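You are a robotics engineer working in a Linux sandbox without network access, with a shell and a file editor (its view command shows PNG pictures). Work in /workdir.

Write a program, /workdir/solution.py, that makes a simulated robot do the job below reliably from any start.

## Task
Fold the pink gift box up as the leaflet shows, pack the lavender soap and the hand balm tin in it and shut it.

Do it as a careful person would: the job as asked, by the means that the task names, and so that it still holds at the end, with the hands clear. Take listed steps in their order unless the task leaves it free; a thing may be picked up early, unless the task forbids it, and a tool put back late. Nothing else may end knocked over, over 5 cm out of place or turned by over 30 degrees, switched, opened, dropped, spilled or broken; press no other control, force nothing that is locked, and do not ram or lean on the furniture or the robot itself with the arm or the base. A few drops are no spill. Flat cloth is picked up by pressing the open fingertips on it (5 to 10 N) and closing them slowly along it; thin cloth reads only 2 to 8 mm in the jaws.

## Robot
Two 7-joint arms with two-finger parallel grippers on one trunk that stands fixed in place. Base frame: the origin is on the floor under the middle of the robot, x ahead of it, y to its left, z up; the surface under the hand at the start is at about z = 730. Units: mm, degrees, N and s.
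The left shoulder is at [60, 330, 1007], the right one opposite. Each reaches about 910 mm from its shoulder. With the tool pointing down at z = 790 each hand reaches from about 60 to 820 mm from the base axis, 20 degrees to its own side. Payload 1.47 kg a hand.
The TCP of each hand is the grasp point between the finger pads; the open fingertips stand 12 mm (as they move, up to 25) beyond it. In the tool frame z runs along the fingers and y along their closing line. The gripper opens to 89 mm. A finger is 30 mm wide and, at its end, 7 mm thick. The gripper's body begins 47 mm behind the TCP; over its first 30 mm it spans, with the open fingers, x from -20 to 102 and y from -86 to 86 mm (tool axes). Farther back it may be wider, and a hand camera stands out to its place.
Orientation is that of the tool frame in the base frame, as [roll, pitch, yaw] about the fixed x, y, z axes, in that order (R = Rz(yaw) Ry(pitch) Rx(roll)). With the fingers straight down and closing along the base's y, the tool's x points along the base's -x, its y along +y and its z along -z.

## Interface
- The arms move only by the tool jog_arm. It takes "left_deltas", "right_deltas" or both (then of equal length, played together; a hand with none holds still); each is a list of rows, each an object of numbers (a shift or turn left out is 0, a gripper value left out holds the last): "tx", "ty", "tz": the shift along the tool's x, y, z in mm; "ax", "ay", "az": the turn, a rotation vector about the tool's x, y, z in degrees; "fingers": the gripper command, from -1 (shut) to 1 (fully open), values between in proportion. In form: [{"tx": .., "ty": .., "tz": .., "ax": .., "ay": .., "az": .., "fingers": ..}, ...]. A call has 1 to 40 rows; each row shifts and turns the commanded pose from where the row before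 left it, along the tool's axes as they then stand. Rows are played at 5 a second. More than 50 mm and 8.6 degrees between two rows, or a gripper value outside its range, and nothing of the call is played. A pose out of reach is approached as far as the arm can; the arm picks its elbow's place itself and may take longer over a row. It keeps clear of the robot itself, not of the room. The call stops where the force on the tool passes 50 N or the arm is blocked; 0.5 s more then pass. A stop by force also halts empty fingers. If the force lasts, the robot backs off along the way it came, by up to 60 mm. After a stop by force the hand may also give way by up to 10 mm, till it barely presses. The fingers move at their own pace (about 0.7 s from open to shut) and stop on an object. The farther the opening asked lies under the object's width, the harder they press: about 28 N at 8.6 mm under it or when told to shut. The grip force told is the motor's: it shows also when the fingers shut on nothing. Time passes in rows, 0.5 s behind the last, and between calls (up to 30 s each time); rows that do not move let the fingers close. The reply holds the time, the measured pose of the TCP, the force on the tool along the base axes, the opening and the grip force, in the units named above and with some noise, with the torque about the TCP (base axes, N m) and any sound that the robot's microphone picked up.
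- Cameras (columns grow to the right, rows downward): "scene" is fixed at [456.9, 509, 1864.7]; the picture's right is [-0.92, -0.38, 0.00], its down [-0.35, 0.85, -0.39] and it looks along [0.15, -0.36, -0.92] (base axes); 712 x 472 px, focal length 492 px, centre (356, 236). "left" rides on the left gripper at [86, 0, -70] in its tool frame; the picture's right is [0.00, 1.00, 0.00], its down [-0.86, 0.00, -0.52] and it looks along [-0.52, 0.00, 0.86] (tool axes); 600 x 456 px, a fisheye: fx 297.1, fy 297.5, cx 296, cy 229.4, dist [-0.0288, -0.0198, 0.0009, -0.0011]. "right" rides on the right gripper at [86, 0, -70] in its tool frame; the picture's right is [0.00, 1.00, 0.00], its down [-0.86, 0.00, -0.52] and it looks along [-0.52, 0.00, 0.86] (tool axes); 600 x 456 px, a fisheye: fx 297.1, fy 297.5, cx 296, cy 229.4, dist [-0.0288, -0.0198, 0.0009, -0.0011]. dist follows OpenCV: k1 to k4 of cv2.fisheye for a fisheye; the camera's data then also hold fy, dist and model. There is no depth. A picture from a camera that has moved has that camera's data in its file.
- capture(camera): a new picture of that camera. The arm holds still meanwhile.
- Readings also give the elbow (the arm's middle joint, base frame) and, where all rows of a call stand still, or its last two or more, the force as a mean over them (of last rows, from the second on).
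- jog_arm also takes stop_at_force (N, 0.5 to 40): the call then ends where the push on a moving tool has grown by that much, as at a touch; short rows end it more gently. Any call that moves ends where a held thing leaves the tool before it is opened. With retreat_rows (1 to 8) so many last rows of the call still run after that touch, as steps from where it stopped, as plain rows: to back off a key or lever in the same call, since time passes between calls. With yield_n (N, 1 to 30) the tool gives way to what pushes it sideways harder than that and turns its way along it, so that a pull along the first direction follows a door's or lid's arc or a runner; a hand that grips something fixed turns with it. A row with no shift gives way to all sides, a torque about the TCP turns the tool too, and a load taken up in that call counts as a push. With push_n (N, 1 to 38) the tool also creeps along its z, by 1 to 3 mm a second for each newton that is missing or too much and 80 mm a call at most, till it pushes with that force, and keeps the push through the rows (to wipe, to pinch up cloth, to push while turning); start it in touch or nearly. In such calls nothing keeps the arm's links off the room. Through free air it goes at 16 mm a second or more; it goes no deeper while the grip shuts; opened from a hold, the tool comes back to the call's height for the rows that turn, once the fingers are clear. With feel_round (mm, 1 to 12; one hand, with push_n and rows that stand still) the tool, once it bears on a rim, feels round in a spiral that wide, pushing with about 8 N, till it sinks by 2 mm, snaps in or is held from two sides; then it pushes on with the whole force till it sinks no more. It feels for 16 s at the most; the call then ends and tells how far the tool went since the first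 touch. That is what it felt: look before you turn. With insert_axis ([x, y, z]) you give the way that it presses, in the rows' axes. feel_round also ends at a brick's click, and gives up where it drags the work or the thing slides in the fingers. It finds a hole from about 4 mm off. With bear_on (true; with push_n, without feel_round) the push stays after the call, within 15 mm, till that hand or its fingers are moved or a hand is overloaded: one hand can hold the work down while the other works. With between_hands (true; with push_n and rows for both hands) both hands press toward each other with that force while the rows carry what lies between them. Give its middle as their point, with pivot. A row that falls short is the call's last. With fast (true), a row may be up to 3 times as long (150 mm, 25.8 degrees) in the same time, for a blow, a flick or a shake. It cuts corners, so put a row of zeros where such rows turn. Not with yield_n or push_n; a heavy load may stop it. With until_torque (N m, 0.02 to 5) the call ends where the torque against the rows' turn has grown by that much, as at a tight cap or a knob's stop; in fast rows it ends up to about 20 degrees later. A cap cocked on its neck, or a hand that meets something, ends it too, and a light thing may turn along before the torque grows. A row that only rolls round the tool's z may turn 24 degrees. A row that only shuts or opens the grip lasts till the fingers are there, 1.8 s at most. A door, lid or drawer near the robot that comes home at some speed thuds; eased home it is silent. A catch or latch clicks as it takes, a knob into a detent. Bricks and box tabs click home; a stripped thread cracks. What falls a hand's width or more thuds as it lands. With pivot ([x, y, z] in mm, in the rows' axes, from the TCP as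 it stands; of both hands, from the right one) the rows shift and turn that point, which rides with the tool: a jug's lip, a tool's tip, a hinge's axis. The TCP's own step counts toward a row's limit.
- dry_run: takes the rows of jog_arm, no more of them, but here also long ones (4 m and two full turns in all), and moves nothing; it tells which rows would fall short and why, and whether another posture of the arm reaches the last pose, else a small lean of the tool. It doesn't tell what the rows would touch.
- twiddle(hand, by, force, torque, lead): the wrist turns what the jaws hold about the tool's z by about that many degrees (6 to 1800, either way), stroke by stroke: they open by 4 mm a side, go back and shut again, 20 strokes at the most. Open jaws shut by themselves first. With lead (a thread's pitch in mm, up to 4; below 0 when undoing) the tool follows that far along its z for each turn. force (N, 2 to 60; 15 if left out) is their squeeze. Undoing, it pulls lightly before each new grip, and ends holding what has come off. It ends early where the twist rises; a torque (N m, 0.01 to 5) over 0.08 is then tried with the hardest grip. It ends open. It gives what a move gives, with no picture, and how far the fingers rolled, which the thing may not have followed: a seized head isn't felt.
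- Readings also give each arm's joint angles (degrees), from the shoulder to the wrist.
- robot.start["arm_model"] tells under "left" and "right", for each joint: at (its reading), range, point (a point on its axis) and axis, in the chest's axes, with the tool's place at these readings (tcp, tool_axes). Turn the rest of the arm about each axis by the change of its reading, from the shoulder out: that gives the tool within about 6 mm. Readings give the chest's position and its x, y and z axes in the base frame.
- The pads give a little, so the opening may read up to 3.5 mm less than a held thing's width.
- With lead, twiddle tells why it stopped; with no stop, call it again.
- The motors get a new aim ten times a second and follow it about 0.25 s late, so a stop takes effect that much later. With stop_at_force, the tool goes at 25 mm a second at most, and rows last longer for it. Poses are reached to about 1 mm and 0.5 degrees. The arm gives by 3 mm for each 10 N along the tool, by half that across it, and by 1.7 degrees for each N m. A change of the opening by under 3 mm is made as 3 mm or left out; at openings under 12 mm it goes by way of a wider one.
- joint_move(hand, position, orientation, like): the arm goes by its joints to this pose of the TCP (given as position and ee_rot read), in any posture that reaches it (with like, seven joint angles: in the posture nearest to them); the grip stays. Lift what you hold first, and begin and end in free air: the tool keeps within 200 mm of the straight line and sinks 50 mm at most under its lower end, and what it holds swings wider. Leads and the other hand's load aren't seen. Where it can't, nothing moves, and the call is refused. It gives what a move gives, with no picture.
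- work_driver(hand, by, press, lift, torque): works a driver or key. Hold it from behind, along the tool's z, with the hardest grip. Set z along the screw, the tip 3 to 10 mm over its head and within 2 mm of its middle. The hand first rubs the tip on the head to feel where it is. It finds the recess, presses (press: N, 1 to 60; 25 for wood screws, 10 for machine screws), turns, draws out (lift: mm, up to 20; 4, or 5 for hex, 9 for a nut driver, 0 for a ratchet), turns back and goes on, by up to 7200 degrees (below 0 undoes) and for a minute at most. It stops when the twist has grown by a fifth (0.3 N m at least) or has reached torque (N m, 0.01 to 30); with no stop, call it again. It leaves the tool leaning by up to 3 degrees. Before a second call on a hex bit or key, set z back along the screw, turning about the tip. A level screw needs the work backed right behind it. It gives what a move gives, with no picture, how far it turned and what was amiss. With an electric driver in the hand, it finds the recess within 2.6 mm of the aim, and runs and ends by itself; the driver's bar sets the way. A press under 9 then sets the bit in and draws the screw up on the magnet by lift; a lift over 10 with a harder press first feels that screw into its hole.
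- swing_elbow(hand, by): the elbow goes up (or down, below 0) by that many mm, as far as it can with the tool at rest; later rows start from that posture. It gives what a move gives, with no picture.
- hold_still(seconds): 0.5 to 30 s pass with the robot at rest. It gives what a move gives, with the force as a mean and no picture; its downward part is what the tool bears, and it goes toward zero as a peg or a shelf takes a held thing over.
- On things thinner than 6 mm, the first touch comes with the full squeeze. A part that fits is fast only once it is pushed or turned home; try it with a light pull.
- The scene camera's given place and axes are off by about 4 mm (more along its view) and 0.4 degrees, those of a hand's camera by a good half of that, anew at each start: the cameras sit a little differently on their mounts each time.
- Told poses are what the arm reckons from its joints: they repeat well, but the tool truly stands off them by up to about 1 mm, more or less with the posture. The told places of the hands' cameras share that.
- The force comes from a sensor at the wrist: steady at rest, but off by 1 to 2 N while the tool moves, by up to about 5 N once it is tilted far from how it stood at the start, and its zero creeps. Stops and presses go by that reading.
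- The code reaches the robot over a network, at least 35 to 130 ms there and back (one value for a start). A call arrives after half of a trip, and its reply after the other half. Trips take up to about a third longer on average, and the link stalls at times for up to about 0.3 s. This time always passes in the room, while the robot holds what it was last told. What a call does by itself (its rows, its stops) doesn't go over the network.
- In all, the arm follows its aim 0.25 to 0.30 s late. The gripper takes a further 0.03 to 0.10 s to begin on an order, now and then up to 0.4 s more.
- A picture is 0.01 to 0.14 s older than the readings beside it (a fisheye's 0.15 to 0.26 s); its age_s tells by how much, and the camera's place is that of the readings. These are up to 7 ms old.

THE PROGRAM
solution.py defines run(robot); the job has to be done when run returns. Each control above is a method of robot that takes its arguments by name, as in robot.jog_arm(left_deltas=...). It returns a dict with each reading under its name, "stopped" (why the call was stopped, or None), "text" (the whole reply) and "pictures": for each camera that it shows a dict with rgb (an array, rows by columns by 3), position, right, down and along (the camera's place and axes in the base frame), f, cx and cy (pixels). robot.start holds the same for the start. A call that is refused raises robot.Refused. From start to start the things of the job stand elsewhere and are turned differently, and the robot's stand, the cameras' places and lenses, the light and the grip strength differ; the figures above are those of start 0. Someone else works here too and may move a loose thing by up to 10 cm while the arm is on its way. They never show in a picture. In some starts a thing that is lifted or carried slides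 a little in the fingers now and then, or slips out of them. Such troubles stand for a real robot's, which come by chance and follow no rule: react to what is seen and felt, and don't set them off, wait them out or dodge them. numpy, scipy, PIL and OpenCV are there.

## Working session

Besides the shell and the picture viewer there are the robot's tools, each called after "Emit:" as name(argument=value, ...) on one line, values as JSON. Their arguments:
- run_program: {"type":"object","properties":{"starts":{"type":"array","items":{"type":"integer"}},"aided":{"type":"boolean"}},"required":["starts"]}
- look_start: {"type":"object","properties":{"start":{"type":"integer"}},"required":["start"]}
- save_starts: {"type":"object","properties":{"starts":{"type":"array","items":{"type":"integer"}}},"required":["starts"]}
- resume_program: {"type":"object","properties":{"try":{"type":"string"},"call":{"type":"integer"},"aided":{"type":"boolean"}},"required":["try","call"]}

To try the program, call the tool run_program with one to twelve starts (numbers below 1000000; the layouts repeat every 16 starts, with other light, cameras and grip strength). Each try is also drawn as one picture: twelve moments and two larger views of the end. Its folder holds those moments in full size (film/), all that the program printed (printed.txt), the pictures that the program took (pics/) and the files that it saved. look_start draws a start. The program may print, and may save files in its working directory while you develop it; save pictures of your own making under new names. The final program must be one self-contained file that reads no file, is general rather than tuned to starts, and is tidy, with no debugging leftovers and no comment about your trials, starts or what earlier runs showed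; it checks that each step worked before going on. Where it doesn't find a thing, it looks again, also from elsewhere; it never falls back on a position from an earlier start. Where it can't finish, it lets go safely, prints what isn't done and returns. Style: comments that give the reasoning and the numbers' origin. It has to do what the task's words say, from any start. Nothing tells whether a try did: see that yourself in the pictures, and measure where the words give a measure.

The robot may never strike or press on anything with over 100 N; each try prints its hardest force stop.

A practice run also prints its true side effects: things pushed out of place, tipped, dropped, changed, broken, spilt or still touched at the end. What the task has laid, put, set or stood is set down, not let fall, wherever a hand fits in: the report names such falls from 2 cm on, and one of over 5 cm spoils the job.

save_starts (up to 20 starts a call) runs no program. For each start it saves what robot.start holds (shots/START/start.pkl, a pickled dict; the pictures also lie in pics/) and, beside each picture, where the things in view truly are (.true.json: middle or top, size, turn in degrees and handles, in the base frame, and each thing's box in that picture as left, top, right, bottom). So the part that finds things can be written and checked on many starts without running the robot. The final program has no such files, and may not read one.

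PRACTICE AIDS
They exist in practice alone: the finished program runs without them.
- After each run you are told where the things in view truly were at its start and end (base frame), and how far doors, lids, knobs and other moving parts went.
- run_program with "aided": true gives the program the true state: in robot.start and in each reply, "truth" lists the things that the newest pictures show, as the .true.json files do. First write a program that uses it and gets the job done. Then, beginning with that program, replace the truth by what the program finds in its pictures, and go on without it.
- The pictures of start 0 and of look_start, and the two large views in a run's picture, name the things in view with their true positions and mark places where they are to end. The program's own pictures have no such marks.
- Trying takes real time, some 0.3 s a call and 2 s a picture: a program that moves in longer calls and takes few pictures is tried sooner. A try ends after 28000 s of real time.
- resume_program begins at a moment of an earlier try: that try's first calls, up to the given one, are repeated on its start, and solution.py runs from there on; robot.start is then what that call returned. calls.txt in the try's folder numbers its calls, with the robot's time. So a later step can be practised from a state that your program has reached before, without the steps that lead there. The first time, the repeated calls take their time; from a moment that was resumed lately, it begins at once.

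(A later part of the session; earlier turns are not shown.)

Emit:
run_program(starts=[1,2,4,6,7,8,10,11,12,13,14,15], aided=true)

```text
start 1: the program ran to its end; ended at 58 s after 48 calls; force stops 0; side effects: none; picture: runs/044_start1/film.png
truly, at the start (base frame, mm): pink gift box middle [563.0, 119.0, 731.0], turned -47.0 degrees; lavender soap middle [601.0, 386.0, 739.0], turned 116.0 degrees; pink gift box inside top [566.0, 121.0, 732.0], turned -47.0 degrees; hand balm tin middle [569.0, -231.0, 739.0], turned -98.0 degrees; pink gift box left inner wall middle [439.0, 253.0, 731.0], turned to -0.0 degrees (shut 90.0, open 0.0); pink gift box left wall top middle [461.0, 229.0, 731.0], turned to -0.0 degrees (shut 90.0, open 0.0); pink gift box right front ear middle [575.0, -13.0, 731.0], turned to -0.0 degrees (shut 90.0, open 0.0); pink gift box left outer wall middle [484.0, 205.0, 731.0], turned to -0.0 degrees (shut 90.0, open 0.0); pink gift box left front ear middle [432.0, 142.0, 731.0], turned to -0.0 degrees (shut 90.0, open 0.0); pink gift box front wall middle [503.0, 64.0, 731.0], turned to 0.0 degrees (shut 90.0, open 0.0); pink gift box left back ear middle [550.0, 251.0, 731.0], turned to 0.0 degrees (shut 90.0, open 0.0); pink gift box right outer wall middle [642.0, 33.0, 731.0], turned to -0.0 degrees (shut 90.0, open 0.0); pink gift box right wall top middle [664.0, 8.0, 731.0], turned to -0.0 degrees (shut 90.0, open 0.0); pink gift box right inner wall middle [686.0, -16.0, 731.0], turned to -0.0 degrees (shut 90.0, open 0.0); pink gift box left lid wing middle [615.0, 304.0, 731.0], turned to 0.0 degrees (shut 90.0, open 0.0); pink gift box back wall middle [623.0, 174.0, 731.0], turned to -0.0 degrees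 (shut 90.0, open 0.0)
truly, at the end (base frame, mm): pink gift box middle [563.0, 119.0, 731.0], turned -47.0 degrees; lavender soap middle [541.0, 451.0, 739.0], turned 180.0 degrees; pink gift box inside top [566.0, 121.0, 732.0], turned -47.0 degrees; hand balm tin middle [540.0, -450.0, 739.0], turned -98.0 degrees; pink gift box left front ear middle [432.0, 142.0, 731.0], turned to -0.0 degrees (shut 90.0, open 0.0); pink gift box left outer wall middle [484.0, 205.0, 731.0], turned to -0.0 degrees (shut 90.0, open 0.0); pink gift box front wall middle [503.0, 64.0, 731.0], turned to 0.0 degrees (shut 90.0, open 0.0); pink gift box left wall top middle [461.0, 229.0, 731.0], turned to -0.0 degrees (shut 90.0, open 0.0); pink gift box left inner wall middle [439.0, 253.0, 731.0], turned to -0.0 degrees (shut 90.0, open 0.0); pink gift box left back ear middle [550.0, 251.0, 731.0], turned to 0.0 degrees (shut 90.0, open 0.0); pink gift box back wall middle [623.0, 174.0, 731.0], turned to -0.0 degrees (shut 90.0, open 0.0); pink gift box right front ear middle [575.0, -13.0, 731.0], turned to -0.0 degrees (shut 90.0, open 0.0); pink gift box right outer wall middle [642.0, 33.0, 731.0], turned to -0.0 degrees (shut 90.0, open 0.0); pink gift box right back ear middle [693.0, 95.0, 731.0], turned to 0.0 degrees (shut 90.0, open 0.0); pink gift box left lid wing middle [615.0, 304.0, 731.0], turned to 0.0 degrees (shut 90.0, open 0.0); pink gift box lid middle [683.0, 229.0, 731.0], turned to -0.0 degrees (shut 90.0, open 0.0)
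truly, parts that move: pink gift box left inner wall turns from 90 (shut) to 0 (open) degrees: -0 at the start, -0 to -0 on the way, -0 at the end; pink gift box left wall top turns from 90 (shut) to 0 (open) degrees: -0 at the start, -0 to -0 on the way, -0 at the end; pink gift box right front ear turns from 90 (shut) to 0 (open) degrees: -0 at the start, -0 to -0 on the way, -0 at the end; pink gift box left outer wall turns from 90 (shut) to 0 (open) degrees: -0 at the start, -0 to -0 on the way, -0 at the end; pink gift box left front ear turns from 90 (shut) to 0 (open) degrees: -0 at the start, -0 to -0 on the way, -0 at the end; pink gift box front wall turns from 90 (shut) to 0 (open) degrees: 0 at the start, 0 to 0 on the way, 0 at the end; pink gift box left back ear turns from 90 (shut) to 0 (open) degrees: 0 at the start, 0 to 0 on the way, 0 at the end; pink gift box right outer wall turns from 90 (shut) to 0 (open) degrees: -0 at the start, -0 to -0 on the way, -0 at the end
LOOK survey 7.7 box=(563,119,731,-47,0)
LOOK cal 12.8 
LOOK cal 21.6 
lavender soap 46.1
hand balm tin 44.5
LOOK parked 58.2

start 2: the program ran to its end; ended at 64 s after 49 calls; force stops 0; side effects: none; picture: runs/044_start2/film.png
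truly, at the start (base frame, mm): pink gift box middle [557.0, -32.0, 731.0], turned -37.0 degrees; lavender soap middle [524.0, 265.0, 739.0], turned 82.0 degrees; pink gift box inside top [560.0, -28.0, 732.0], turned -37.0 degrees; hand balm tin middle [531.0, -282.0, 739.0], turned -87.0 degrees; pink gift box right front ear middle [593.0, -159.0, 731.0], turned to -0.0 degrees (shut 90.0, open 0.0); pink gift box front wall middle [508.0, -97.0, 731.0], turned to 0.0 degrees (shut 90.0, open 0.0); pink gift box right outer wall middle [651.0, -102.0, 731.0], turned to -0.0 degrees (shut 90.0, open 0.0); pink gift box right wall top middle [677.0, -122.0, 731.0], turned to -0.0 degrees (shut 90.0, open 0.0); pink gift box right inner wall middle [703.0, -142.0, 731.0], turned to -0.0 degrees (shut 90.0, open 0.0); pink gift box left front ear middle [425.0, -32.0, 731.0], turned to -0.0 degrees (shut 90.0, open 0.0); pink gift box left inner wall middle [412.0, 79.0, 731.0], turned to -0.0 degrees (shut 90.0, open 0.0); pink gift box left wall top middle [438.0, 59.0, 731.0], turned to -0.0 degrees (shut 90.0, open 0.0); pink gift box left back ear middle [522.0, 96.0, 731.0], turned to 0.0 degrees (shut 90.0, open 0.0); pink gift box left outer wall middle [464.0, 39.0, 731.0], turned to -0.0 degrees (shut 90.0, open 0.0); pink gift box left lid wing middle [576.0, 160.0, 731.0], turned to 0.0 degrees (shut 90.0, open 0.0); pink gift box right back ear middle [690.0, -31.0, 731.0], turned to 0.0 degrees (shut 90.0, open 0.0)
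truly, at the end (base frame, mm): pink gift box middle [557.0, -32.0, 731.0], turned -37.0 degrees; lavender soap middle [541.0, 451.0, 739.0], turned 0.0 degrees; pink gift box inside top [560.0, -28.0, 732.0], turned -37.0 degrees; hand balm tin middle [541.0, -450.0, 739.0], turned -87.0 degrees; pink gift box front wall middle [508.0, -97.0, 731.0], turned to 0.0 degrees (shut 90.0, open 0.0); pink gift box left back ear middle [522.0, 96.0, 731.0], turned to 0.0 degrees (shut 90.0, open 0.0); pink gift box left front ear middle [425.0, -32.0, 731.0], turned to -0.0 degrees (shut 90.0, open 0.0); pink gift box left lid wing middle [576.0, 160.0, 731.0], turned to 0.0 degrees (shut 90.0, open 0.0); pink gift box left wall top middle [438.0, 59.0, 731.0], turned to -0.0 degrees (shut 90.0, open 0.0); pink gift box left inner wall middle [412.0, 79.0, 731.0], turned to -0.0 degrees (shut 90.0, open 0.0); pink gift box left outer wall middle [464.0, 39.0, 731.0], turned to -0.0 degrees (shut 90.0, open 0.0); pink gift box right front ear middle [593.0, -159.0, 731.0], turned to -0.0 degrees (shut 90.0, open 0.0); pink gift box back wall middle [607.0, 34.0, 731.0], turned to -0.0 degrees (shut 90.0, open 0.0); pink gift box lid middle [656.0, 98.0, 731.0], turned to -0.0 degrees (shut 90.0, open 0.0); pink gift box tuck flap middle [703.0, 160.0, 731.0], turned to -0.0 degrees (shut 90.0, open 0.0); pink gift box right outer wall middle [651.0, -102.0, 731.0], turned to -0.0 degrees (shut 90.0, open 0.0)
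truly, parts that move: pink gift box right front ear turns from 90 (shut) to 0 (open) degrees: -0 at the start, -0 to -0 on the way, -0 at the end; pink gift box front wall turns from 90 (shut) to 0 (open) degrees: 0 at the start, 0 to 0 on the way, 0 at the end; pink gift box right outer wall turns from 90 (shut) to 0 (open) degrees: -0 at the start, -0 to -0 on the way, -0 at the end; pink gift box right wall top turns from 90 (shut) to 0 (open) degrees: -0 at the start, -0 to -0 on the way, -0 at the end; pink gift box right inner wall turns from 90 (shut) to 0 (open) degrees: -0 at the start, -0 to -0 on the way, -0 at the end; pink gift box left front ear turns from 90 (shut) to 0 (open) degrees: -0 at the start, -0 to -0 on the way, -0 at the end; pink gift box left inner wall turns from 90 (shut) to 0 (open) degrees: -0 at the start, -0 to -0 on the way, -0 at the end; pink gift box left wall top turns from 90 (shut) to 0 (open) degrees: -0 at the start, -0 to -0 on the way, -0 at the end
LOOK survey 9.0 box=(557,-32,731,-37,0)
LOOK cal 14.4 
LOOK cal 23.4 
lavender soap 46.0
hand balm tin 44.8
LOOK parked 63.5

start 4: the program ran to its end; ended at 58 s after 48 calls; force stops 0; side effects: none; picture: runs/044_start4/film.png
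truly, at the start (base frame, mm): pink gift box middle [492.0, -113.0, 731.0], turned -50.0 degrees; lavender soap middle [589.0, 306.0, 739.0], turned -43.0 degrees; pink gift box inside top [496.0, -110.0, 732.0], turned -50.0 degrees; hand balm tin middle [572.0, -386.0, 739.0], turned -67.0 degrees; pink gift box left back ear middle [486.0, 20.0, 731.0], turned to 0.0 degrees (shut 90.0, open 0.0); pink gift box left inner wall middle [375.0, 28.0, 731.0], turned to -0.0 degrees (shut 90.0, open 0.0); pink gift box left wall top middle [396.0, 3.0, 731.0], turned to -0.0 degrees (shut 90.0, open 0.0); pink gift box left lid wing middle [554.0, 69.0, 731.0], turned to 0.0 degrees (shut 90.0, open 0.0); pink gift box left outer wall middle [417.0, -23.0, 731.0], turned to -0.0 degrees (shut 90.0, open 0.0); pink gift box back wall middle [555.0, -60.0, 731.0], turned to -0.0 degrees (shut 90.0, open 0.0); pink gift box right front ear middle [499.0, -245.0, 731.0], turned to -0.0 degrees (shut 90.0, open 0.0); pink gift box lid middle [618.0, -8.0, 731.0], turned to -0.0 degrees (shut 90.0, open 0.0); pink gift box left front ear middle [363.0, -83.0, 731.0], turned to -0.0 degrees (shut 90.0, open 0.0); pink gift box front wall middle [430.0, -165.0, 731.0], turned to 0.0 degrees (shut 90.0, open 0.0); pink gift box tuck flap middle [677.0, 41.0, 731.0], turned to -0.0 degrees (shut 90.0, open 0.0); pink gift box right outer wall middle [567.0, -202.0, 731.0], turned to -0.0 degrees (shut 90.0, open 0.0)
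truly, at the end (base frame, mm): pink gift box middle [492.0, -113.0, 731.0], turned -50.0 degrees; lavender soap middle [540.0, 450.0, 739.0], turned 0.0 degrees; pink gift box inside top [496.0, -110.0, 732.0], turned -50.0 degrees; hand balm tin middle [541.0, -449.0, 739.0], turned -67.0 degrees; pink gift box front wall middle [430.0, -165.0, 731.0], turned to 0.0 degrees (shut 90.0, open 0.0); pink gift box left front ear middle [363.0, -83.0, 731.0], turned to -0.0 degrees (shut 90.0, open 0.0); pink gift box left outer wall middle [417.0, -23.0, 731.0], turned to -0.0 degrees (shut 90.0, open 0.0); pink gift box left lid wing middle [554.0, 69.0, 731.0], turned to 0.0 degrees (shut 90.0, open 0.0); pink gift box left wall top middle [396.0, 3.0, 731.0], turned to -0.0 degrees (shut 90.0, open 0.0); pink gift box right front ear middle [499.0, -245.0, 731.0], turned to -0.0 degrees (shut 90.0, open 0.0); pink gift box left back ear middle [486.0, 20.0, 731.0], turned to 0.0 degrees (shut 90.0, open 0.0); pink gift box back wall middle [555.0, -60.0, 731.0], turned to -0.0 degrees (shut 90.0, open 0.0); pink gift box right outer wall middle [567.0, -202.0, 731.0], turned to -0.0 degrees (shut 90.0, open 0.0); pink gift box left inner wall middle [375.0, 28.0, 731.0], turned to -0.0 degrees (shut 90.0, open 0.0); pink gift box right wall top middle [589.0, -228.0, 731.0], turned to -0.0 degrees (shut 90.0, open 0.0); pink gift box right back ear middle [622.0, -142.0, 731.0], turned to 0.0 degrees (shut 90.0, open 0.0)
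truly, parts that move: pink gift box left back ear turns from 90 (shut) to 0 (open) degrees: 0 at the start, 0 to 0 on the way, 0 at the end; pink gift box left inner wall turns from 90 (shut) to 0 (open) degrees: -0 at the start, -0 to -0 on the way, -0 at the end; pink gift box left wall top turns from 90 (shut) to 0 (open) degrees: -0 at the start, -0 to -0 on the way, -0 at the end; pink gift box left lid wing turns from 90 (shut) to 0 (open) degrees: 0 at the start, 0 to 0 on the way, 0 at the end; pink gift box left outer wall turns from 90 (shut) to 0 (open) degrees: -0 at the start, -0 to -0 on the way, -0 at the end; pink gift box back wall turns from 90 (shut) to 0 (open) degrees: -0 at the start, -0 to -0 on the way, -0 at the end; pink gift box right front ear turns from 90 (shut) to 0 (open) degrees: -0 at the start, -0 to -0 on the way, -0 at the end; pink gift box lid turns from 90 (shut) to 0 (open) degrees: -0 at the start, -0 to -0 on the way, -0 at the end
LOOK survey 7.5 box=(492,-113,731,-50,0)
LOOK cal 12.8 
LOOK cal 21.7 
lavender soap 46.0
hand balm tin 44.8
LOOK parked 57.6

start 6: the program ran to its end; ended at 62 s after 49 calls; force stops 0; side effects: none; picture: runs/044_start6/film.png
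truly, at the start (base frame, mm): pink gift box middle [535.0, -73.0, 731.0], turned -63.0 degrees; lavender soap middle [622.0, 237.0, 739.0], turned 21.0 degrees; pink gift box inside top [539.0, -71.0, 732.0], turned -63.0 degrees; hand balm tin middle [633.0, -356.0, 739.0], turned -103.0 degrees; pink gift box right front ear middle [512.0, -204.0, 731.0], turned to -0.0 degrees (shut 90.0, open 0.0); pink gift box front wall middle [463.0, -110.0, 731.0], turned to 0.0 degrees (shut 90.0, open 0.0); pink gift box right outer wall middle [589.0, -177.0, 731.0], turned to -0.0 degrees (shut 90.0, open 0.0); pink gift box right wall top middle [604.0, -206.0, 731.0], turned to -0.0 degrees (shut 90.0, open 0.0); pink gift box left front ear middle [415.0, -16.0, 731.0], turned to -0.0 degrees (shut 90.0, open 0.0); pink gift box right inner wall middle [619.0, -235.0, 731.0], turned to -0.0 degrees (shut 90.0, open 0.0); pink gift box left outer wall middle [481.0, 31.0, 731.0], turned to -0.0 degrees (shut 90.0, open 0.0); pink gift box right back ear middle [655.0, -130.0, 731.0], turned to 0.0 degrees (shut 90.0, open 0.0); pink gift box back wall middle [608.0, -35.0, 731.0], turned to -0.0 degrees (shut 90.0, open 0.0); pink gift box left wall top middle [466.0, 61.0, 731.0], turned to -0.0 degrees (shut 90.0, open 0.0); pink gift box left inner wall middle [451.0, 90.0, 731.0], turned to -0.0 degrees (shut 90.0, open 0.0); pink gift box left back ear middle [558.0, 58.0, 731.0], turned to 0.0 degrees (shut 90.0, open 0.0)
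truly, at the end (base frame, mm): pink gift box middle [535.0, -73.0, 731.0], turned -63.0 degrees; lavender soap middle [540.0, 450.0, 739.0], turned 0.0 degrees; pink gift box inside top [539.0, -71.0, 732.0], turned -63.0 degrees; hand balm tin middle [539.0, -449.0, 739.0], turned -102.0 degrees; pink gift box front wall middle [463.0, -110.0, 731.0], turned to 0.0 degrees (shut 90.0, open 0.0); pink gift box left inner wall middle [451.0, 90.0, 731.0], turned to -0.0 degrees (shut 90.0, open 0.0); pink gift box left wall top middle [466.0, 61.0, 731.0], turned to -0.0 degrees (shut 90.0, open 0.0); pink gift box left front ear middle [415.0, -16.0, 731.0], turned to -0.0 degrees (shut 90.0, open 0.0); pink gift box right front ear middle [512.0, -204.0, 731.0], turned to -0.0 degrees (shut 90.0, open 0.0); pink gift box left back ear middle [558.0, 58.0, 731.0], turned to 0.0 degrees (shut 90.0, open 0.0); pink gift box left outer wall middle [481.0, 31.0, 731.0], turned to -0.0 degrees (shut 90.0, open 0.0); pink gift box left lid wing middle [634.0, 92.0, 731.0], turned to 0.0 degrees (shut 90.0, open 0.0); pink gift box right outer wall middle [589.0, -177.0, 731.0], turned to -0.0 degrees (shut 90.0, open 0.0); pink gift box right wall top middle [604.0, -206.0, 731.0], turned to -0.0 degrees (shut 90.0, open 0.0); pink gift box back wall middle [608.0, -35.0, 731.0], turned to -0.0 degrees (shut 90.0, open 0.0); pink gift box right inner wall middle [619.0, -235.0, 731.0], turned to -0.0 degrees (shut 90.0, open 0.0)
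truly, parts that move: pink gift box right front ear turns from 90 (shut) to 0 (open) degrees: -0 at the start, -0 to -0 on the way, -0 at the end; pink gift box front wall turns from 90 (shut) to 0 (open) degrees: 0 at the start, 0 to 0 on the way, 0 at the end; pink gift box right outer wall turns from 90 (shut) to 0 (open) degrees: -0 at the start, -0 to -0 on the way, -0 at the end; pink gift box right wall top turns from 90 (shut) to 0 (open) degrees: -0 at the start, -0 to -0 on the way, -0 at the end; pink gift box left front ear turns from 90 (shut) to 0 (open) degrees: -0 at the start, -0 to -0 on the way, -0 at the end; pink gift box right inner wall turns from 90 (shut) to 0 (open) degrees: -0 at the start, -0 to -0 on the way, -0 at the end; pink gift box left outer wall turns from 90 (shut) to 0 (open) degrees: -0 at the start, -0 to -0 on the way, -0 at the end; pink gift box right back ear turns from 90 (shut) to 0 (open) degrees: 0 at the start, 0 to 0 on the way, 0 at the end
LOOK survey 8.4 box=(535,-73,731,-63,0)
LOOK cal 13.5 
LOOK cal 22.3 
lavender soap 46.0
hand balm tin 44.0
LOOK parked 62.2

start 7: the program ran to its end; ended at 60 s after 49 calls; force stops 0; side effects: none; picture: runs/044_start7/film.png
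truly, at the start (base frame, mm): pink gift box middle [602.0, 35.0, 731.0], turned -158.0 degrees; lavender soap middle [562.0, 350.0, 739.0], turned -35.0 degrees; pink gift box inside top [604.0, 31.0, 732.0], turned -158.0 degrees; hand balm tin middle [596.0, -255.0, 739.0], turned -100.0 degrees; pink gift box front wall middle [572.0, 111.0, 731.0], turned to 0.0 degrees (shut 90.0, open 0.0); pink gift box right front ear middle [474.0, 70.0, 731.0], turned to -0.0 degrees (shut 90.0, open 0.0); pink gift box left front ear middle [671.0, 149.0, 731.0], turned to -0.0 degrees (shut 90.0, open 0.0); pink gift box right outer wall middle [494.0, -9.0, 731.0], turned to -0.0 degrees (shut 90.0, open 0.0); pink gift box right wall top middle [463.0, -21.0, 731.0], turned to -0.0 degrees (shut 90.0, open 0.0); pink gift box right inner wall middle [433.0, -33.0, 731.0], turned to -0.0 degrees (shut 90.0, open 0.0); pink gift box left outer wall middle [711.0, 79.0, 731.0], turned to -0.0 degrees (shut 90.0, open 0.0); pink gift box right lid wing middle [570.0, -154.0, 731.0], turned to 0.0 degrees (shut 90.0, open 0.0); pink gift box left wall top middle [742.0, 91.0, 731.0], turned to -0.0 degrees (shut 90.0, open 0.0); pink gift box right back ear middle [534.0, -79.0, 731.0], turned to 0.0 degrees (shut 90.0, open 0.0); pink gift box back wall middle [633.0, -41.0, 731.0], turned to -0.0 degrees (shut 90.0, open 0.0); pink gift box left inner wall middle [772.0, 103.0, 731.0], turned to -0.0 degrees (shut 90.0, open 0.0)
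truly, at the end (base frame, mm): pink gift box middle [602.0, 35.0, 731.0], turned -158.0 degrees; lavender soap middle [540.0, 450.0, 739.0], turned 0.0 degrees; pink gift box inside top [604.0, 31.0, 732.0], turned -158.0 degrees; hand balm tin middle [540.0, -450.0, 739.0], turned -101.0 degrees; pink gift box right inner wall middle [433.0, -33.0, 731.0], turned to -0.0 degrees (shut 90.0, open 0.0); pink gift box right front ear middle [474.0, 70.0, 731.0], turned to -0.0 degrees (shut 90.0, open 0.0); pink gift box right wall top middle [463.0, -21.0, 731.0], turned to -0.0 degrees (shut 90.0, open 0.0); pink gift box front wall middle [572.0, 111.0, 731.0], turned to 0.0 degrees (shut 90.0, open 0.0); pink gift box right back ear middle [534.0, -79.0, 731.0], turned to 0.0 degrees (shut 90.0, open 0.0); pink gift box right outer wall middle [494.0, -9.0, 731.0], turned to -0.0 degrees (shut 90.0, open 0.0); pink gift box right lid wing middle [570.0, -154.0, 731.0], turned to 0.0 degrees (shut 90.0, open 0.0); pink gift box left front ear middle [671.0, 149.0, 731.0], turned to -0.0 degrees (shut 90.0, open 0.0); pink gift box back wall middle [633.0, -41.0, 731.0], turned to -0.0 degrees (shut 90.0, open 0.0); pink gift box left outer wall middle [711.0, 79.0, 731.0], turned to -0.0 degrees (shut 90.0, open 0.0); pink gift box lid middle [663.0, -116.0, 731.0], turned to -0.0 degrees (shut 90.0, open 0.0); pink gift box left wall top middle [742.0, 91.0, 731.0], turned to -0.0 degrees (shut 90.0, open 0.0)
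truly, parts that move: pink gift box front wall turns from 90 (shut) to 0 (open) degrees: 0 at the start, 0 to 0 on the way, 0 at the end; pink gift box right front ear turns from 90 (shut) to 0 (open) degrees: -0 at the start, -0 to -0 on the way, -0 at the end; pink gift box left front ear turns from 90 (shut) to 0 (open) degrees: -0 at the start, -0 to -0 on the way, -0 at the end; pink gift box right outer wall turns from 90 (shut) to 0 (open) degrees: -0 at the start, -0 to -0 on the way, -0 at the end; pink gift box right wall top turns from 90 (shut) to 0 (open) degrees: -0 at the start, -0 to -0 on the way, -0 at the end; pink gift box right inner wall turns from 90 (shut) to 0 (open) degrees: -0 at the start, -0 to -0 on the way, -0 at the end; pink gift box left outer wall turns from 90 (shut) to 0 (open) degrees: -0 at the start, -0 to -0 on the way, -0 at the end; pink gift box right lid wing turns from 90 (shut) to 0 (open) degrees: 0 at the start, 0 to 0 on the way, 0 at the end
LOOK survey 8.6 box=(602,35,731,-158,0)
LOOK cal 13.8 
LOOK cal 22.7 
lavender soap 46.1
hand balm tin 44.0
LOOK parked 60.0

start 8: the program ran to its end; ended at 59 s after 48 calls; force stops 0; side effects: none; picture: runs/044_start8/film.png
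truly, at the start (base frame, mm): pink gift box middle [499.0, 27.0, 731.0], turned -37.0 degrees; lavender soap middle [556.0, 389.0, 739.0], turned 175.0 degrees; pink gift box inside top [502.0, 31.0, 732.0], turned -37.0 degrees; hand balm tin middle [579.0, -291.0, 739.0], turned -122.0 degrees; pink gift box left lid wing middle [516.0, 219.0, 731.0], turned to 0.0 degrees (shut 90.0, open 0.0); pink gift box left back ear middle [462.0, 155.0, 731.0], turned to 0.0 degrees (shut 90.0, open 0.0); pink gift box lid middle [597.0, 158.0, 731.0], turned to -0.0 degrees (shut 90.0, open 0.0); pink gift box right front ear middle [536.0, -100.0, 731.0], turned to -0.0 degrees (shut 90.0, open 0.0); pink gift box left wall top middle [379.0, 117.0, 731.0], turned to -0.0 degrees (shut 90.0, open 0.0); pink gift box left inner wall middle [353.0, 137.0, 731.0], turned to -0.0 degrees (shut 90.0, open 0.0); pink gift box front wall middle [451.0, -38.0, 731.0], turned to 0.0 degrees (shut 90.0, open 0.0); pink gift box left outer wall middle [406.0, 97.0, 731.0], turned to -0.0 degrees (shut 90.0, open 0.0); pink gift box tuck flap middle [643.0, 220.0, 731.0], turned to -0.0 degrees (shut 90.0, open 0.0); pink gift box back wall middle [548.0, 93.0, 731.0], turned to -0.0 degrees (shut 90.0, open 0.0); pink gift box right outer wall middle [593.0, -42.0, 731.0], turned to -0.0 degrees (shut 90.0, open 0.0); pink gift box left front ear middle [367.0, 26.0, 731.0], turned to -0.0 degrees (shut 90.0, open 0.0)
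truly, at the end (base frame, mm): pink gift box middle [499.0, 27.0, 731.0], turned -37.0 degrees; lavender soap middle [540.0, 449.0, 739.0], turned 180.0 degrees; pink gift box inside top [502.0, 31.0, 732.0], turned -37.0 degrees; hand balm tin middle [540.0, -450.0, 739.0], turned -122.0 degrees; pink gift box left back ear middle [462.0, 155.0, 731.0], turned to 0.0 degrees (shut 90.0, open 0.0); pink gift box front wall middle [451.0, -38.0, 731.0], turned to 0.0 degrees (shut 90.0, open 0.0); pink gift box back wall middle [548.0, 93.0, 731.0], turned to -0.0 degrees (shut 90.0, open 0.0); pink gift box right front ear middle [536.0, -100.0, 731.0], turned to -0.0 degrees (shut 90.0, open 0.0); pink gift box left lid wing middle [516.0, 219.0, 731.0], turned to 0.0 degrees (shut 90.0, open 0.0); pink gift box left outer wall middle [406.0, 97.0, 731.0], turned to -0.0 degrees (shut 90.0, open 0.0); pink gift box lid middle [597.0, 158.0, 731.0], turned to -0.0 degrees (shut 90.0, open 0.0); pink gift box left wall top middle [379.0, 117.0, 731.0], turned to -0.0 degrees (shut 90.0, open 0.0); pink gift box left inner wall middle [353.0, 137.0, 731.0], turned to -0.0 degrees (shut 90.0, open 0.0); pink gift box left front ear middle [367.0, 26.0, 731.0], turned to -0.0 degrees (shut 90.0, open 0.0); pink gift box tuck flap middle [643.0, 220.0, 731.0], turned to -0.0 degrees (shut 90.0, open 0.0); pink gift box right outer wall middle [593.0, -42.0, 731.0], turned to -0.0 degrees (shut 90.0, open 0.0)
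truly, parts that move: pink gift box left lid wing turns from 90 (shut) to 0 (open) degrees: 0 at the start, 0 to 0 on the way, 0 at the end; pink gift box left back ear turns from 90 (shut) to 0 (open) degrees: 0 at the start, 0 to 0 on the way, 0 at the end; pink gift box lid turns from 90 (shut) to 0 (open) degrees: -0 at the start, -0 to -0 on the way, -0 at the end; pink gift box right front ear turns from 90 (shut) to 0 (open) degrees: -0 at the start, -0 to -0 on the way, -0 at the end; pink gift box left wall top turns from 90 (shut) to 0 (open) degrees: -0 at the start, -0 to -0 on the way, -0 at the end; pink gift box left inner wall turns from 90 (shut) to 0 (open) degrees: -0 at the start, -0 to -0 on the way, -0 at the end; pink gift box front wall turns from 90 (shut) to 0 (open) degrees: 0 at the start, 0 to 0 on the way, 0 at the end; pink gift box left outer wall turns from 90 (shut) to 0 (open) degrees: -0 at the start, -0 to -0 on the way, -0 at the end
LOOK survey 7.5 box=(499,27,731,-37,0)
LOOK cal 13.0 
LOOK cal 22.1 
lavender soap 45.9
hand balm tin 44.4
LOOK parked 59.2

start 10: the program crashed; ended at 40 s after 30 calls; force stops 0; side effects: none; picture: runs/044_start10/film.png
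truly, at the start (base frame, mm): pink gift box middle [560.0, 48.0, 731.0], turned -106.0 degrees; lavender soap middle [633.0, 289.0, 739.0], turned -112.0 degrees; pink gift box inside top [564.0, 47.0, 732.0], turned -106.0 degrees; hand balm tin middle [621.0, -380.0, 739.0], turned -87.0 degrees; pink gift box left front ear middle [512.0, 172.0, 731.0], turned to -0.0 degrees (shut 90.0, open 0.0); pink gift box left wall top middle [601.0, 193.0, 731.0], turned to -0.0 degrees (shut 90.0, open 0.0); pink gift box left outer wall middle [592.0, 161.0, 731.0], turned to -0.0 degrees (shut 90.0, open 0.0); pink gift box left inner wall middle [610.0, 224.0, 731.0], turned to -0.0 degrees (shut 90.0, open 0.0); pink gift box front wall middle [482.0, 70.0, 731.0], turned to 0.0 degrees (shut 90.0, open 0.0); pink gift box left back ear middle [666.0, 128.0, 731.0], turned to 0.0 degrees (shut 90.0, open 0.0); pink gift box right front ear middle [454.0, -32.0, 731.0], turned to -0.0 degrees (shut 90.0, open 0.0); pink gift box back wall middle [640.0, 26.0, 731.0], turned to -0.0 degrees (shut 90.0, open 0.0); pink gift box right outer wall middle [529.0, -65.0, 731.0], turned to -0.0 degrees (shut 90.0, open 0.0); pink gift box left lid wing middle [745.0, 100.0, 731.0], turned to 0.0 degrees (shut 90.0, open 0.0)
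truly, at the end (base frame, mm): pink gift box middle [560.0, 48.0, 731.0], turned -106.0 degrees; lavender soap middle [539.0, 451.0, 739.0], turned -180.0 degrees; pink gift box inside top [564.0, 47.0, 732.0], turned -106.0 degrees; pink gift box left inner wall middle [610.0, 224.0, 731.0], turned to 0.0 degrees (shut 90.0, open 0.0); pink gift box left wall top middle [601.0, 193.0, 731.0], turned to -0.0 degrees (shut 90.0, open 0.0); pink gift box left front ear middle [512.0, 171.0, 731.0], turned to -0.0 degrees (shut 90.0, open 0.0); pink gift box right inner wall middle [511.0, -128.0, 731.0], turned to -0.0 degrees (shut 90.0, open 0.0); pink gift box right wall top middle [520.0, -97.0, 731.0], turned to -0.0 degrees (shut 90.0, open 0.0); pink gift box right back ear middle [609.0, -76.0, 731.0], turned to 0.0 degrees (shut 90.0, open 0.0); pink gift box right outer wall middle [529.0, -65.0, 731.0], turned to 0.0 degrees (shut 90.0, open 0.0); pink gift box left outer wall middle [592.0, 161.0, 731.0], turned to 0.0 degrees (shut 90.0, open 0.0); pink gift box right lid wing middle [691.0, -93.0, 731.0], turned to 0.0 degrees (shut 90.0, open 0.0); pink gift box right front ear middle [454.0, -32.0, 731.0], turned to -0.0 degrees (shut 90.0, open 0.0); pink gift box back wall middle [639.0, 26.0, 731.0], turned to -0.0 degrees (shut 90.0, open 0.0); pink gift box lid middle [717.0, 4.0, 731.0], turned to 0.0 degrees (shut 90.0, open 0.0); pink gift box left back ear middle [666.0, 128.0, 731.0], turned to 0.0 degrees (shut 90.0, open 0.0)
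truly, parts that move: pink gift box left front ear turns from 90 (shut) to 0 (open) degrees: -0 at the start, -0 to -0 on the way, -0 at the end; pink gift box left wall top turns from 90 (shut) to 0 (open) degrees: -0 at the start, -0 to -0 on the way, -0 at the end; pink gift box left outer wall turns from 90 (shut) to 0 (open) degrees: -0 at the start, -0 to -0 on the way, 0 at the end; pink gift box left inner wall turns from 90 (shut) to 0 (open) degrees: -0 at the start, -0 to -0 on the way, 0 at the end; pink gift box front wall turns from 90 (shut) to 0 (open) degrees: 0 at the start, 0 to 0 on the way, 0 at the end; pink gift box left back ear turns from 90 (shut) to 0 (open) degrees: 0 at the start, 0 to 0 on the way, 0 at the end; pink gift box right front ear turns from 90 (shut) to 0 (open) degrees: -0 at the start, -0 to -0 on the way, -0 at the end; pink gift box back wall turns from 90 (shut) to 0 (open) degrees: -0 at the start, -0 to -0 on the way, -0 at the end
LOOK survey 7.2 box=(560,48,731,-106,0)
LOOK cal 12.8 
LOOK cal 22.0 
lavender soap 46.0
Traceback (most recent call last):
  File "solution.py", line 759, in run
    t=T(r,['scene',h])[n]
      ~~~~~~~~~~~~~~~~^^^
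KeyError: 'hand balm tin'

start 11: the program ran to its end; ended at 61 s after 50 calls; force stops 0; side effects: none; picture: runs/044_start11/film.png
truly, at the start (base frame, mm): pink gift box middle [586.0, -58.0, 731.0], turned -39.0 degrees; lavender soap middle [625.0, 297.0, 739.0], turned -67.0 degrees; pink gift box inside top [589.0, -54.0, 732.0], turned -39.0 degrees; hand balm tin middle [662.0, -334.0, 739.0], turned -77.0 degrees; pink gift box left inner wall middle [444.0, 58.0, 731.0], turned to -0.0 degrees (shut 90.0, open 0.0); pink gift box left wall top middle [469.0, 37.0, 731.0], turned to -0.0 degrees (shut 90.0, open 0.0); pink gift box left back ear middle [555.0, 71.0, 731.0], turned to 0.0 degrees (shut 90.0, open 0.0); pink gift box left outer wall middle [495.0, 16.0, 731.0], turned to -0.0 degrees (shut 90.0, open 0.0); pink gift box left lid wing middle [611.0, 133.0, 731.0], turned to 0.0 degrees (shut 90.0, open 0.0); pink gift box left front ear middle [453.0, -53.0, 731.0], turned to -0.0 degrees (shut 90.0, open 0.0); pink gift box back wall middle [638.0, 6.0, 731.0], turned to -0.0 degrees (shut 90.0, open 0.0); pink gift box lid middle [689.0, 69.0, 731.0], turned to -0.0 degrees (shut 90.0, open 0.0)
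truly, at the end (base frame, mm): pink gift box middle [586.0, -58.0, 731.0], turned -39.0 degrees; lavender soap middle [541.0, 451.0, 739.0], turned 0.0 degrees; pink gift box inside top [589.0, -54.0, 732.0], turned -39.0 degrees; hand balm tin middle [628.0, -366.0, 739.0], turned -78.0 degrees; pink gift box left front ear middle [453.0, -53.0, 731.0], turned to -0.0 degrees (shut 90.0, open 0.0); pink gift box front wall middle [535.0, -121.0, 731.0], turned to 0.0 degrees (shut 90.0, open 0.0); pink gift box left back ear middle [555.0, 71.0, 731.0], turned to 0.0 degrees (shut 90.0, open 0.0); pink gift box left inner wall middle [444.0, 58.0, 731.0], turned to -0.0 degrees (shut 90.0, open 0.0); pink gift box left wall top middle [469.0, 37.0, 731.0], turned to -0.0 degrees (shut 90.0, open 0.0); pink gift box left lid wing middle [611.0, 133.0, 731.0], turned to 0.0 degrees (shut 90.0, open 0.0); pink gift box left outer wall middle [495.0, 16.0, 731.0], turned to -0.0 degrees (shut 90.0, open 0.0); pink gift box right front ear middle [618.0, -187.0, 731.0], turned to -0.0 degrees (shut 90.0, open 0.0); pink gift box back wall middle [638.0, 6.0, 731.0], turned to -0.0 degrees (shut 90.0, open 0.0); pink gift box lid middle [689.0, 69.0, 731.0], turned to -0.0 degrees (shut 90.0, open 0.0); pink gift box right outer wall middle [677.0, -131.0, 731.0], turned to -0.0 degrees (shut 90.0, open 0.0); pink gift box tuck flap middle [738.0, 129.0, 731.0], turned to -0.0 degrees (shut 90.0, open 0.0)
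truly, parts that move: pink gift box left inner wall turns from 90 (shut) to 0 (open) degrees: -0 at the start, -0 to -0 on the way, -0 at the end; pink gift box left wall top turns from 90 (shut) to 0 (open) degrees: -0 at the start, -0 to -0 on the way, -0 at the end; pink gift box left back ear turns from 90 (shut) to 0 (open) degrees: 0 at the start, 0 to 0 on the way, 0 at the end; pink gift box left outer wall turns from 90 (shut) to 0 (open) degrees: -0 at the start, -0 to -0 on the way, -0 at the end; pink gift box left lid wing turns from 90 (shut) to 0 (open) degrees: 0 at the start, 0 to 0 on the way, 0 at the end; pink gift box left front ear turns from 90 (shut) to 0 (open) degrees: -0 at the start, -0 to -0 on the way, -0 at the end; pink gift box back wall turns from 90 (shut) to 0 (open) degrees: -0 at the start, -0 to -0 on the way, -0 at the end; pink gift box lid turns from 90 (shut) to 0 (open) degrees: -0 at the start, -0 to -0 on the way, -0 at the end
LOOK survey 8.4 box=(586,-58,731,-39,0)
LOOK cal 13.7 
LOOK cal 22.5 
lavender soap 45.9
hand balm tin 43.9
LOOK parked 60.8

start 12: the program ran to its end; ended at 68 s after 48 calls; force stops 0; side effects: none; picture: runs/044_start12/film.png
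truly, at the start (base frame, mm): pink gift box middle [618.0, -38.0, 731.0], turned -114.0 degrees; lavender soap middle [715.0, 367.0, 739.0], turned -133.0 degrees; pink gift box inside top [622.0, -40.0, 732.0], turned -114.0 degrees; hand balm tin middle [617.0, -288.0, 739.0], turned -95.0 degrees; pink gift box right front ear middle [501.0, -101.0, 731.0], turned to -0.0 degrees (shut 90.0, open 0.0); pink gift box right inner wall middle [542.0, -204.0, 731.0], turned to -0.0 degrees (shut 90.0, open 0.0); pink gift box right wall top middle [556.0, -175.0, 731.0], turned to -0.0 degrees (shut 90.0, open 0.0); pink gift box right outer wall middle [570.0, -145.0, 731.0], turned to -0.0 degrees (shut 90.0, open 0.0); pink gift box front wall middle [544.0, -4.0, 731.0], turned to 0.0 degrees (shut 90.0, open 0.0); pink gift box right back ear middle [648.0, -168.0, 731.0], turned to 0.0 degrees (shut 90.0, open 0.0); pink gift box left front ear middle [589.0, 91.0, 731.0], turned to -0.0 degrees (shut 90.0, open 0.0); pink gift box back wall middle [693.0, -72.0, 731.0], turned to -0.0 degrees (shut 90.0, open 0.0); pink gift box right lid wing middle [725.0, -197.0, 731.0], turned to 0.0 degrees (shut 90.0, open 0.0); pink gift box left outer wall middle [667.0, 68.0, 731.0], turned to -0.0 degrees (shut 90.0, open 0.0); pink gift box left wall top middle [681.0, 99.0, 731.0], turned to -0.0 degrees (shut 90.0, open 0.0); pink gift box left inner wall middle [694.0, 128.0, 731.0], turned to -0.0 degrees (shut 90.0, open 0.0)
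truly, at the end (base frame, mm): pink gift box middle [618.0, -38.0, 731.0], turned -114.0 degrees; lavender soap middle [539.0, 450.0, 739.0], turned -179.0 degrees; pink gift box inside top [622.0, -40.0, 732.0], turned -114.0 degrees; hand balm tin middle [540.0, -449.0, 739.0], turned -95.0 degrees; pink gift box right front ear middle [501.0, -101.0, 731.0], turned to -0.0 degrees (shut 90.0, open 0.0); pink gift box left front ear middle [589.0, 91.0, 731.0], turned to -0.0 degrees (shut 90.0, open 0.0); pink gift box right inner wall middle [542.0, -204.0, 731.0], turned to -0.0 degrees (shut 90.0, open 0.0); pink gift box right wall top middle [556.0, -175.0, 731.0], turned to -0.0 degrees (shut 90.0, open 0.0); pink gift box right outer wall middle [570.0, -145.0, 731.0], turned to -0.0 degrees (shut 90.0, open 0.0); pink gift box front wall middle [544.0, -4.0, 731.0], turned to 0.0 degrees (shut 90.0, open 0.0); pink gift box left outer wall middle [667.0, 68.0, 731.0], turned to -0.0 degrees (shut 90.0, open 0.0); pink gift box left wall top middle [681.0, 99.0, 731.0], turned to -0.0 degrees (shut 90.0, open 0.0); pink gift box left inner wall middle [694.0, 128.0, 731.0], turned to -0.0 degrees (shut 90.0, open 0.0); pink gift box right back ear middle [648.0, -168.0, 731.0], turned to 0.0 degrees (shut 90.0, open 0.0); pink gift box back wall middle [693.0, -72.0, 731.0], turned to -0.0 degrees (shut 90.0, open 0.0); pink gift box left back ear middle [735.0, 25.0, 731.0], turned to 0.0 degrees (shut 90.0, open 0.0)
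truly, parts that move: pink gift box right front ear turns from 90 (shut) to 0 (open) degrees: -0 at the start, -0 to -0 on the way, -0 at the end; pink gift box right inner wall turns from 90 (shut) to 0 (open) degrees: -0 at the start, -0 to -0 on the way, -0 at the end; pink gift box right wall top turns from 90 (shut) to 0 (open) degrees: -0 at the start, -0 to -0 on the way, -0 at the end; pink gift box right outer wall turns from 90 (shut) to 0 (open) degrees: -0 at the start, -0 to -0 on the way, -0 at the end; pink gift box front wall turns from 90 (shut) to 0 (open) degrees: 0 at the start, 0 to 0 on the way, 0 at the end; pink gift box right back ear turns from 90 (shut) to 0 (open) degrees: 0 at the start, 0 to 0 on the way, 0 at the end; pink gift box left front ear turns from 90 (shut) to 0 (open) degrees: -0 at the start, -0 to -0 on the way, -0 at the end; pink gift box back wall turns from 90 (shut) to 0 (open) degrees: -0 at the start, -0 to -0 on the way, -0 at the end
LOOK survey 7.8 box=(618,-38,731,-114,0)
LOOK cal 13.3 
LOOK cal 22.4 
lavender soap 46.0
hand balm tin 44.9
LOOK parked 67.2

start 13: the program ran to its end; ended at 67 s after 50 calls; force stops 0; side effects: none; picture: runs/044_start13/film.png
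truly, at the start (base frame, mm): pink gift box middle [581.0, 11.0, 731.0], turned -121.0 degrees; lavender soap middle [597.0, 308.0, 739.0], turned 88.0 degrees; pink gift box inside top [584.0, 9.0, 732.0], turned -121.0 degrees; hand balm tin middle [603.0, -326.0, 739.0], turned -60.0 degrees; pink gift box right inner wall middle [486.0, -146.0, 731.0], turned to -0.0 degrees (shut 90.0, open 0.0); pink gift box right back ear middle [595.0, -121.0, 731.0], turned to 0.0 degrees (shut 90.0, open 0.0); pink gift box right wall top middle [503.0, -118.0, 731.0], turned to -0.0 degrees (shut 90.0, open 0.0); pink gift box left front ear middle [566.0, 143.0, 731.0], turned to -0.0 degrees (shut 90.0, open 0.0); pink gift box right outer wall middle [520.0, -89.0, 731.0], turned to -0.0 degrees (shut 90.0, open 0.0); pink gift box right lid wing middle [669.0, -160.0, 731.0], turned to 0.0 degrees (shut 90.0, open 0.0); pink gift box front wall middle [511.0, 53.0, 731.0], turned to 0.0 degrees (shut 90.0, open 0.0); pink gift box right front ear middle [457.0, -38.0, 731.0], turned to -0.0 degrees (shut 90.0, open 0.0); pink gift box left wall top middle [658.0, 140.0, 731.0], turned to -0.0 degrees (shut 90.0, open 0.0); pink gift box left outer wall middle [641.0, 111.0, 731.0], turned to -0.0 degrees (shut 90.0, open 0.0); pink gift box left inner wall middle [675.0, 167.0, 731.0], turned to -0.0 degrees (shut 90.0, open 0.0); pink gift box back wall middle [651.0, -32.0, 731.0], turned to -0.0 degrees (shut 90.0, open 0.0)
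truly, at the end (base frame, mm): pink gift box middle [581.0, 11.0, 731.0], turned -121.0 degrees; lavender soap middle [536.0, 451.0, 739.0], turned 0.0 degrees; pink gift box inside top [584.0, 9.0, 732.0], turned -121.0 degrees; hand balm tin middle [540.0, -450.0, 739.0], turned -60.0 degrees; pink gift box right inner wall middle [486.0, -146.0, 731.0], turned to -0.0 degrees (shut 90.0, open 0.0); pink gift box right wall top middle [503.0, -118.0, 731.0], turned to -0.0 degrees (shut 90.0, open 0.0); pink gift box right front ear middle [457.0, -38.0, 731.0], turned to -0.0 degrees (shut 90.0, open 0.0); pink gift box right outer wall middle [520.0, -89.0, 731.0], turned to -0.0 degrees (shut 90.0, open 0.0); pink gift box left front ear middle [566.0, 143.0, 731.0], turned to -0.0 degrees (shut 90.0, open 0.0); pink gift box front wall middle [511.0, 53.0, 731.0], turned to 0.0 degrees (shut 90.0, open 0.0); pink gift box left outer wall middle [641.0, 111.0, 731.0], turned to -0.0 degrees (shut 90.0, open 0.0); pink gift box right back ear middle [595.0, -121.0, 731.0], turned to 0.0 degrees (shut 90.0, open 0.0); pink gift box left wall top middle [658.0, 140.0, 731.0], turned to -0.0 degrees (shut 90.0, open 0.0); pink gift box left inner wall middle [675.0, 167.0, 731.0], turned to -0.0 degrees (shut 90.0, open 0.0); pink gift box left back ear middle [704.0, 60.0, 731.0], turned to 0.0 degrees (shut 90.0, open 0.0); pink gift box back wall middle [651.0, -32.0, 731.0], turned to -0.0 degrees (shut 90.0, open 0.0)
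truly, parts that move: pink gift box right inner wall turns from 90 (shut) to 0 (open) degrees: -0 at the start, -0 to -0 on the way, -0 at the end; pink gift box right back ear turns from 90 (shut) to 0 (open) degrees: 0 at the start, 0 to 0 on the way, 0 at the end; pink gift box right wall top turns from 90 (shut) to 0 (open) degrees: -0 at the start, -0 to -0 on the way, -0 at the end; pink gift box left front ear turns from 90 (shut) to 0 (open) degrees: -0 at the start, -0 to -0 on the way, -0 at the end; pink gift box right outer wall turns from 90 (shut) to 0 (open) degrees: -0 at the start, -0 to -0 on the way, -0 at the end; pink gift box right lid wing turns from 90 (shut) to 0 (open) degrees: 0 at the start, 0 to 0 on the way, 0 at the end; pink gift box front wall turns from 90 (shut) to 0 (open) degrees: 0 at the start, 0 to 0 on the way, 0 at the end; pink gift box right front ear turns from 90 (shut) to 0 (open) degrees: -0 at the start, -0 to -0 on the way, -0 at the end
LOOK survey 10.1 box=(581,11,731,-121,0)
LOOK cal 15.7 
LOOK cal 25.0 
lavender soap 45.9
hand balm tin 44.6
LOOK parked 66.7

start 14: the program ran to its end; ended at 61 s after 50 calls; force stops 0; side effects: none; picture: runs/044_start14/film.png
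truly, at the start (base frame, mm): pink gift box middle [552.0, 116.0, 731.0], turned -132.0 degrees; lavender soap middle [566.0, 408.0, 739.0], turned 57.0 degrees; pink gift box inside top [555.0, 113.0, 732.0], turned -132.0 degrees; hand balm tin middle [547.0, -243.0, 739.0], turned -75.0 degrees; pink gift box right lid wing middle [605.0, -69.0, 731.0], turned to 0.0 degrees (shut 90.0, open 0.0); pink gift box right back ear middle [540.0, -16.0, 731.0], turned to 0.0 degrees (shut 90.0, open 0.0); pink gift box tuck flap middle [730.0, -46.0, 731.0], turned to -0.0 degrees (shut 90.0, open 0.0); pink gift box lid middle [672.0, 7.0, 731.0], turned to -0.0 degrees (shut 90.0, open 0.0); pink gift box right inner wall middle [429.0, -20.0, 731.0], turned to -0.0 degrees (shut 90.0, open 0.0); pink gift box right wall top middle [451.0, 4.0, 731.0], turned to -0.0 degrees (shut 90.0, open 0.0); pink gift box back wall middle [613.0, 61.0, 731.0], turned to -0.0 degrees (shut 90.0, open 0.0); pink gift box right outer wall middle [473.0, 29.0, 731.0], turned to -0.0 degrees (shut 90.0, open 0.0); pink gift box left lid wing middle [740.0, 81.0, 731.0], turned to 0.0 degrees (shut 90.0, open 0.0); pink gift box right front ear middle [421.0, 91.0, 731.0], turned to -0.0 degrees (shut 90.0, open 0.0); pink gift box left back ear middle [682.0, 140.0, 731.0], turned to 0.0 degrees (shut 90.0, open 0.0); pink gift box front wall middle [491.0, 171.0, 731.0], turned to 0.0 degrees (shut 90.0, open 0.0)
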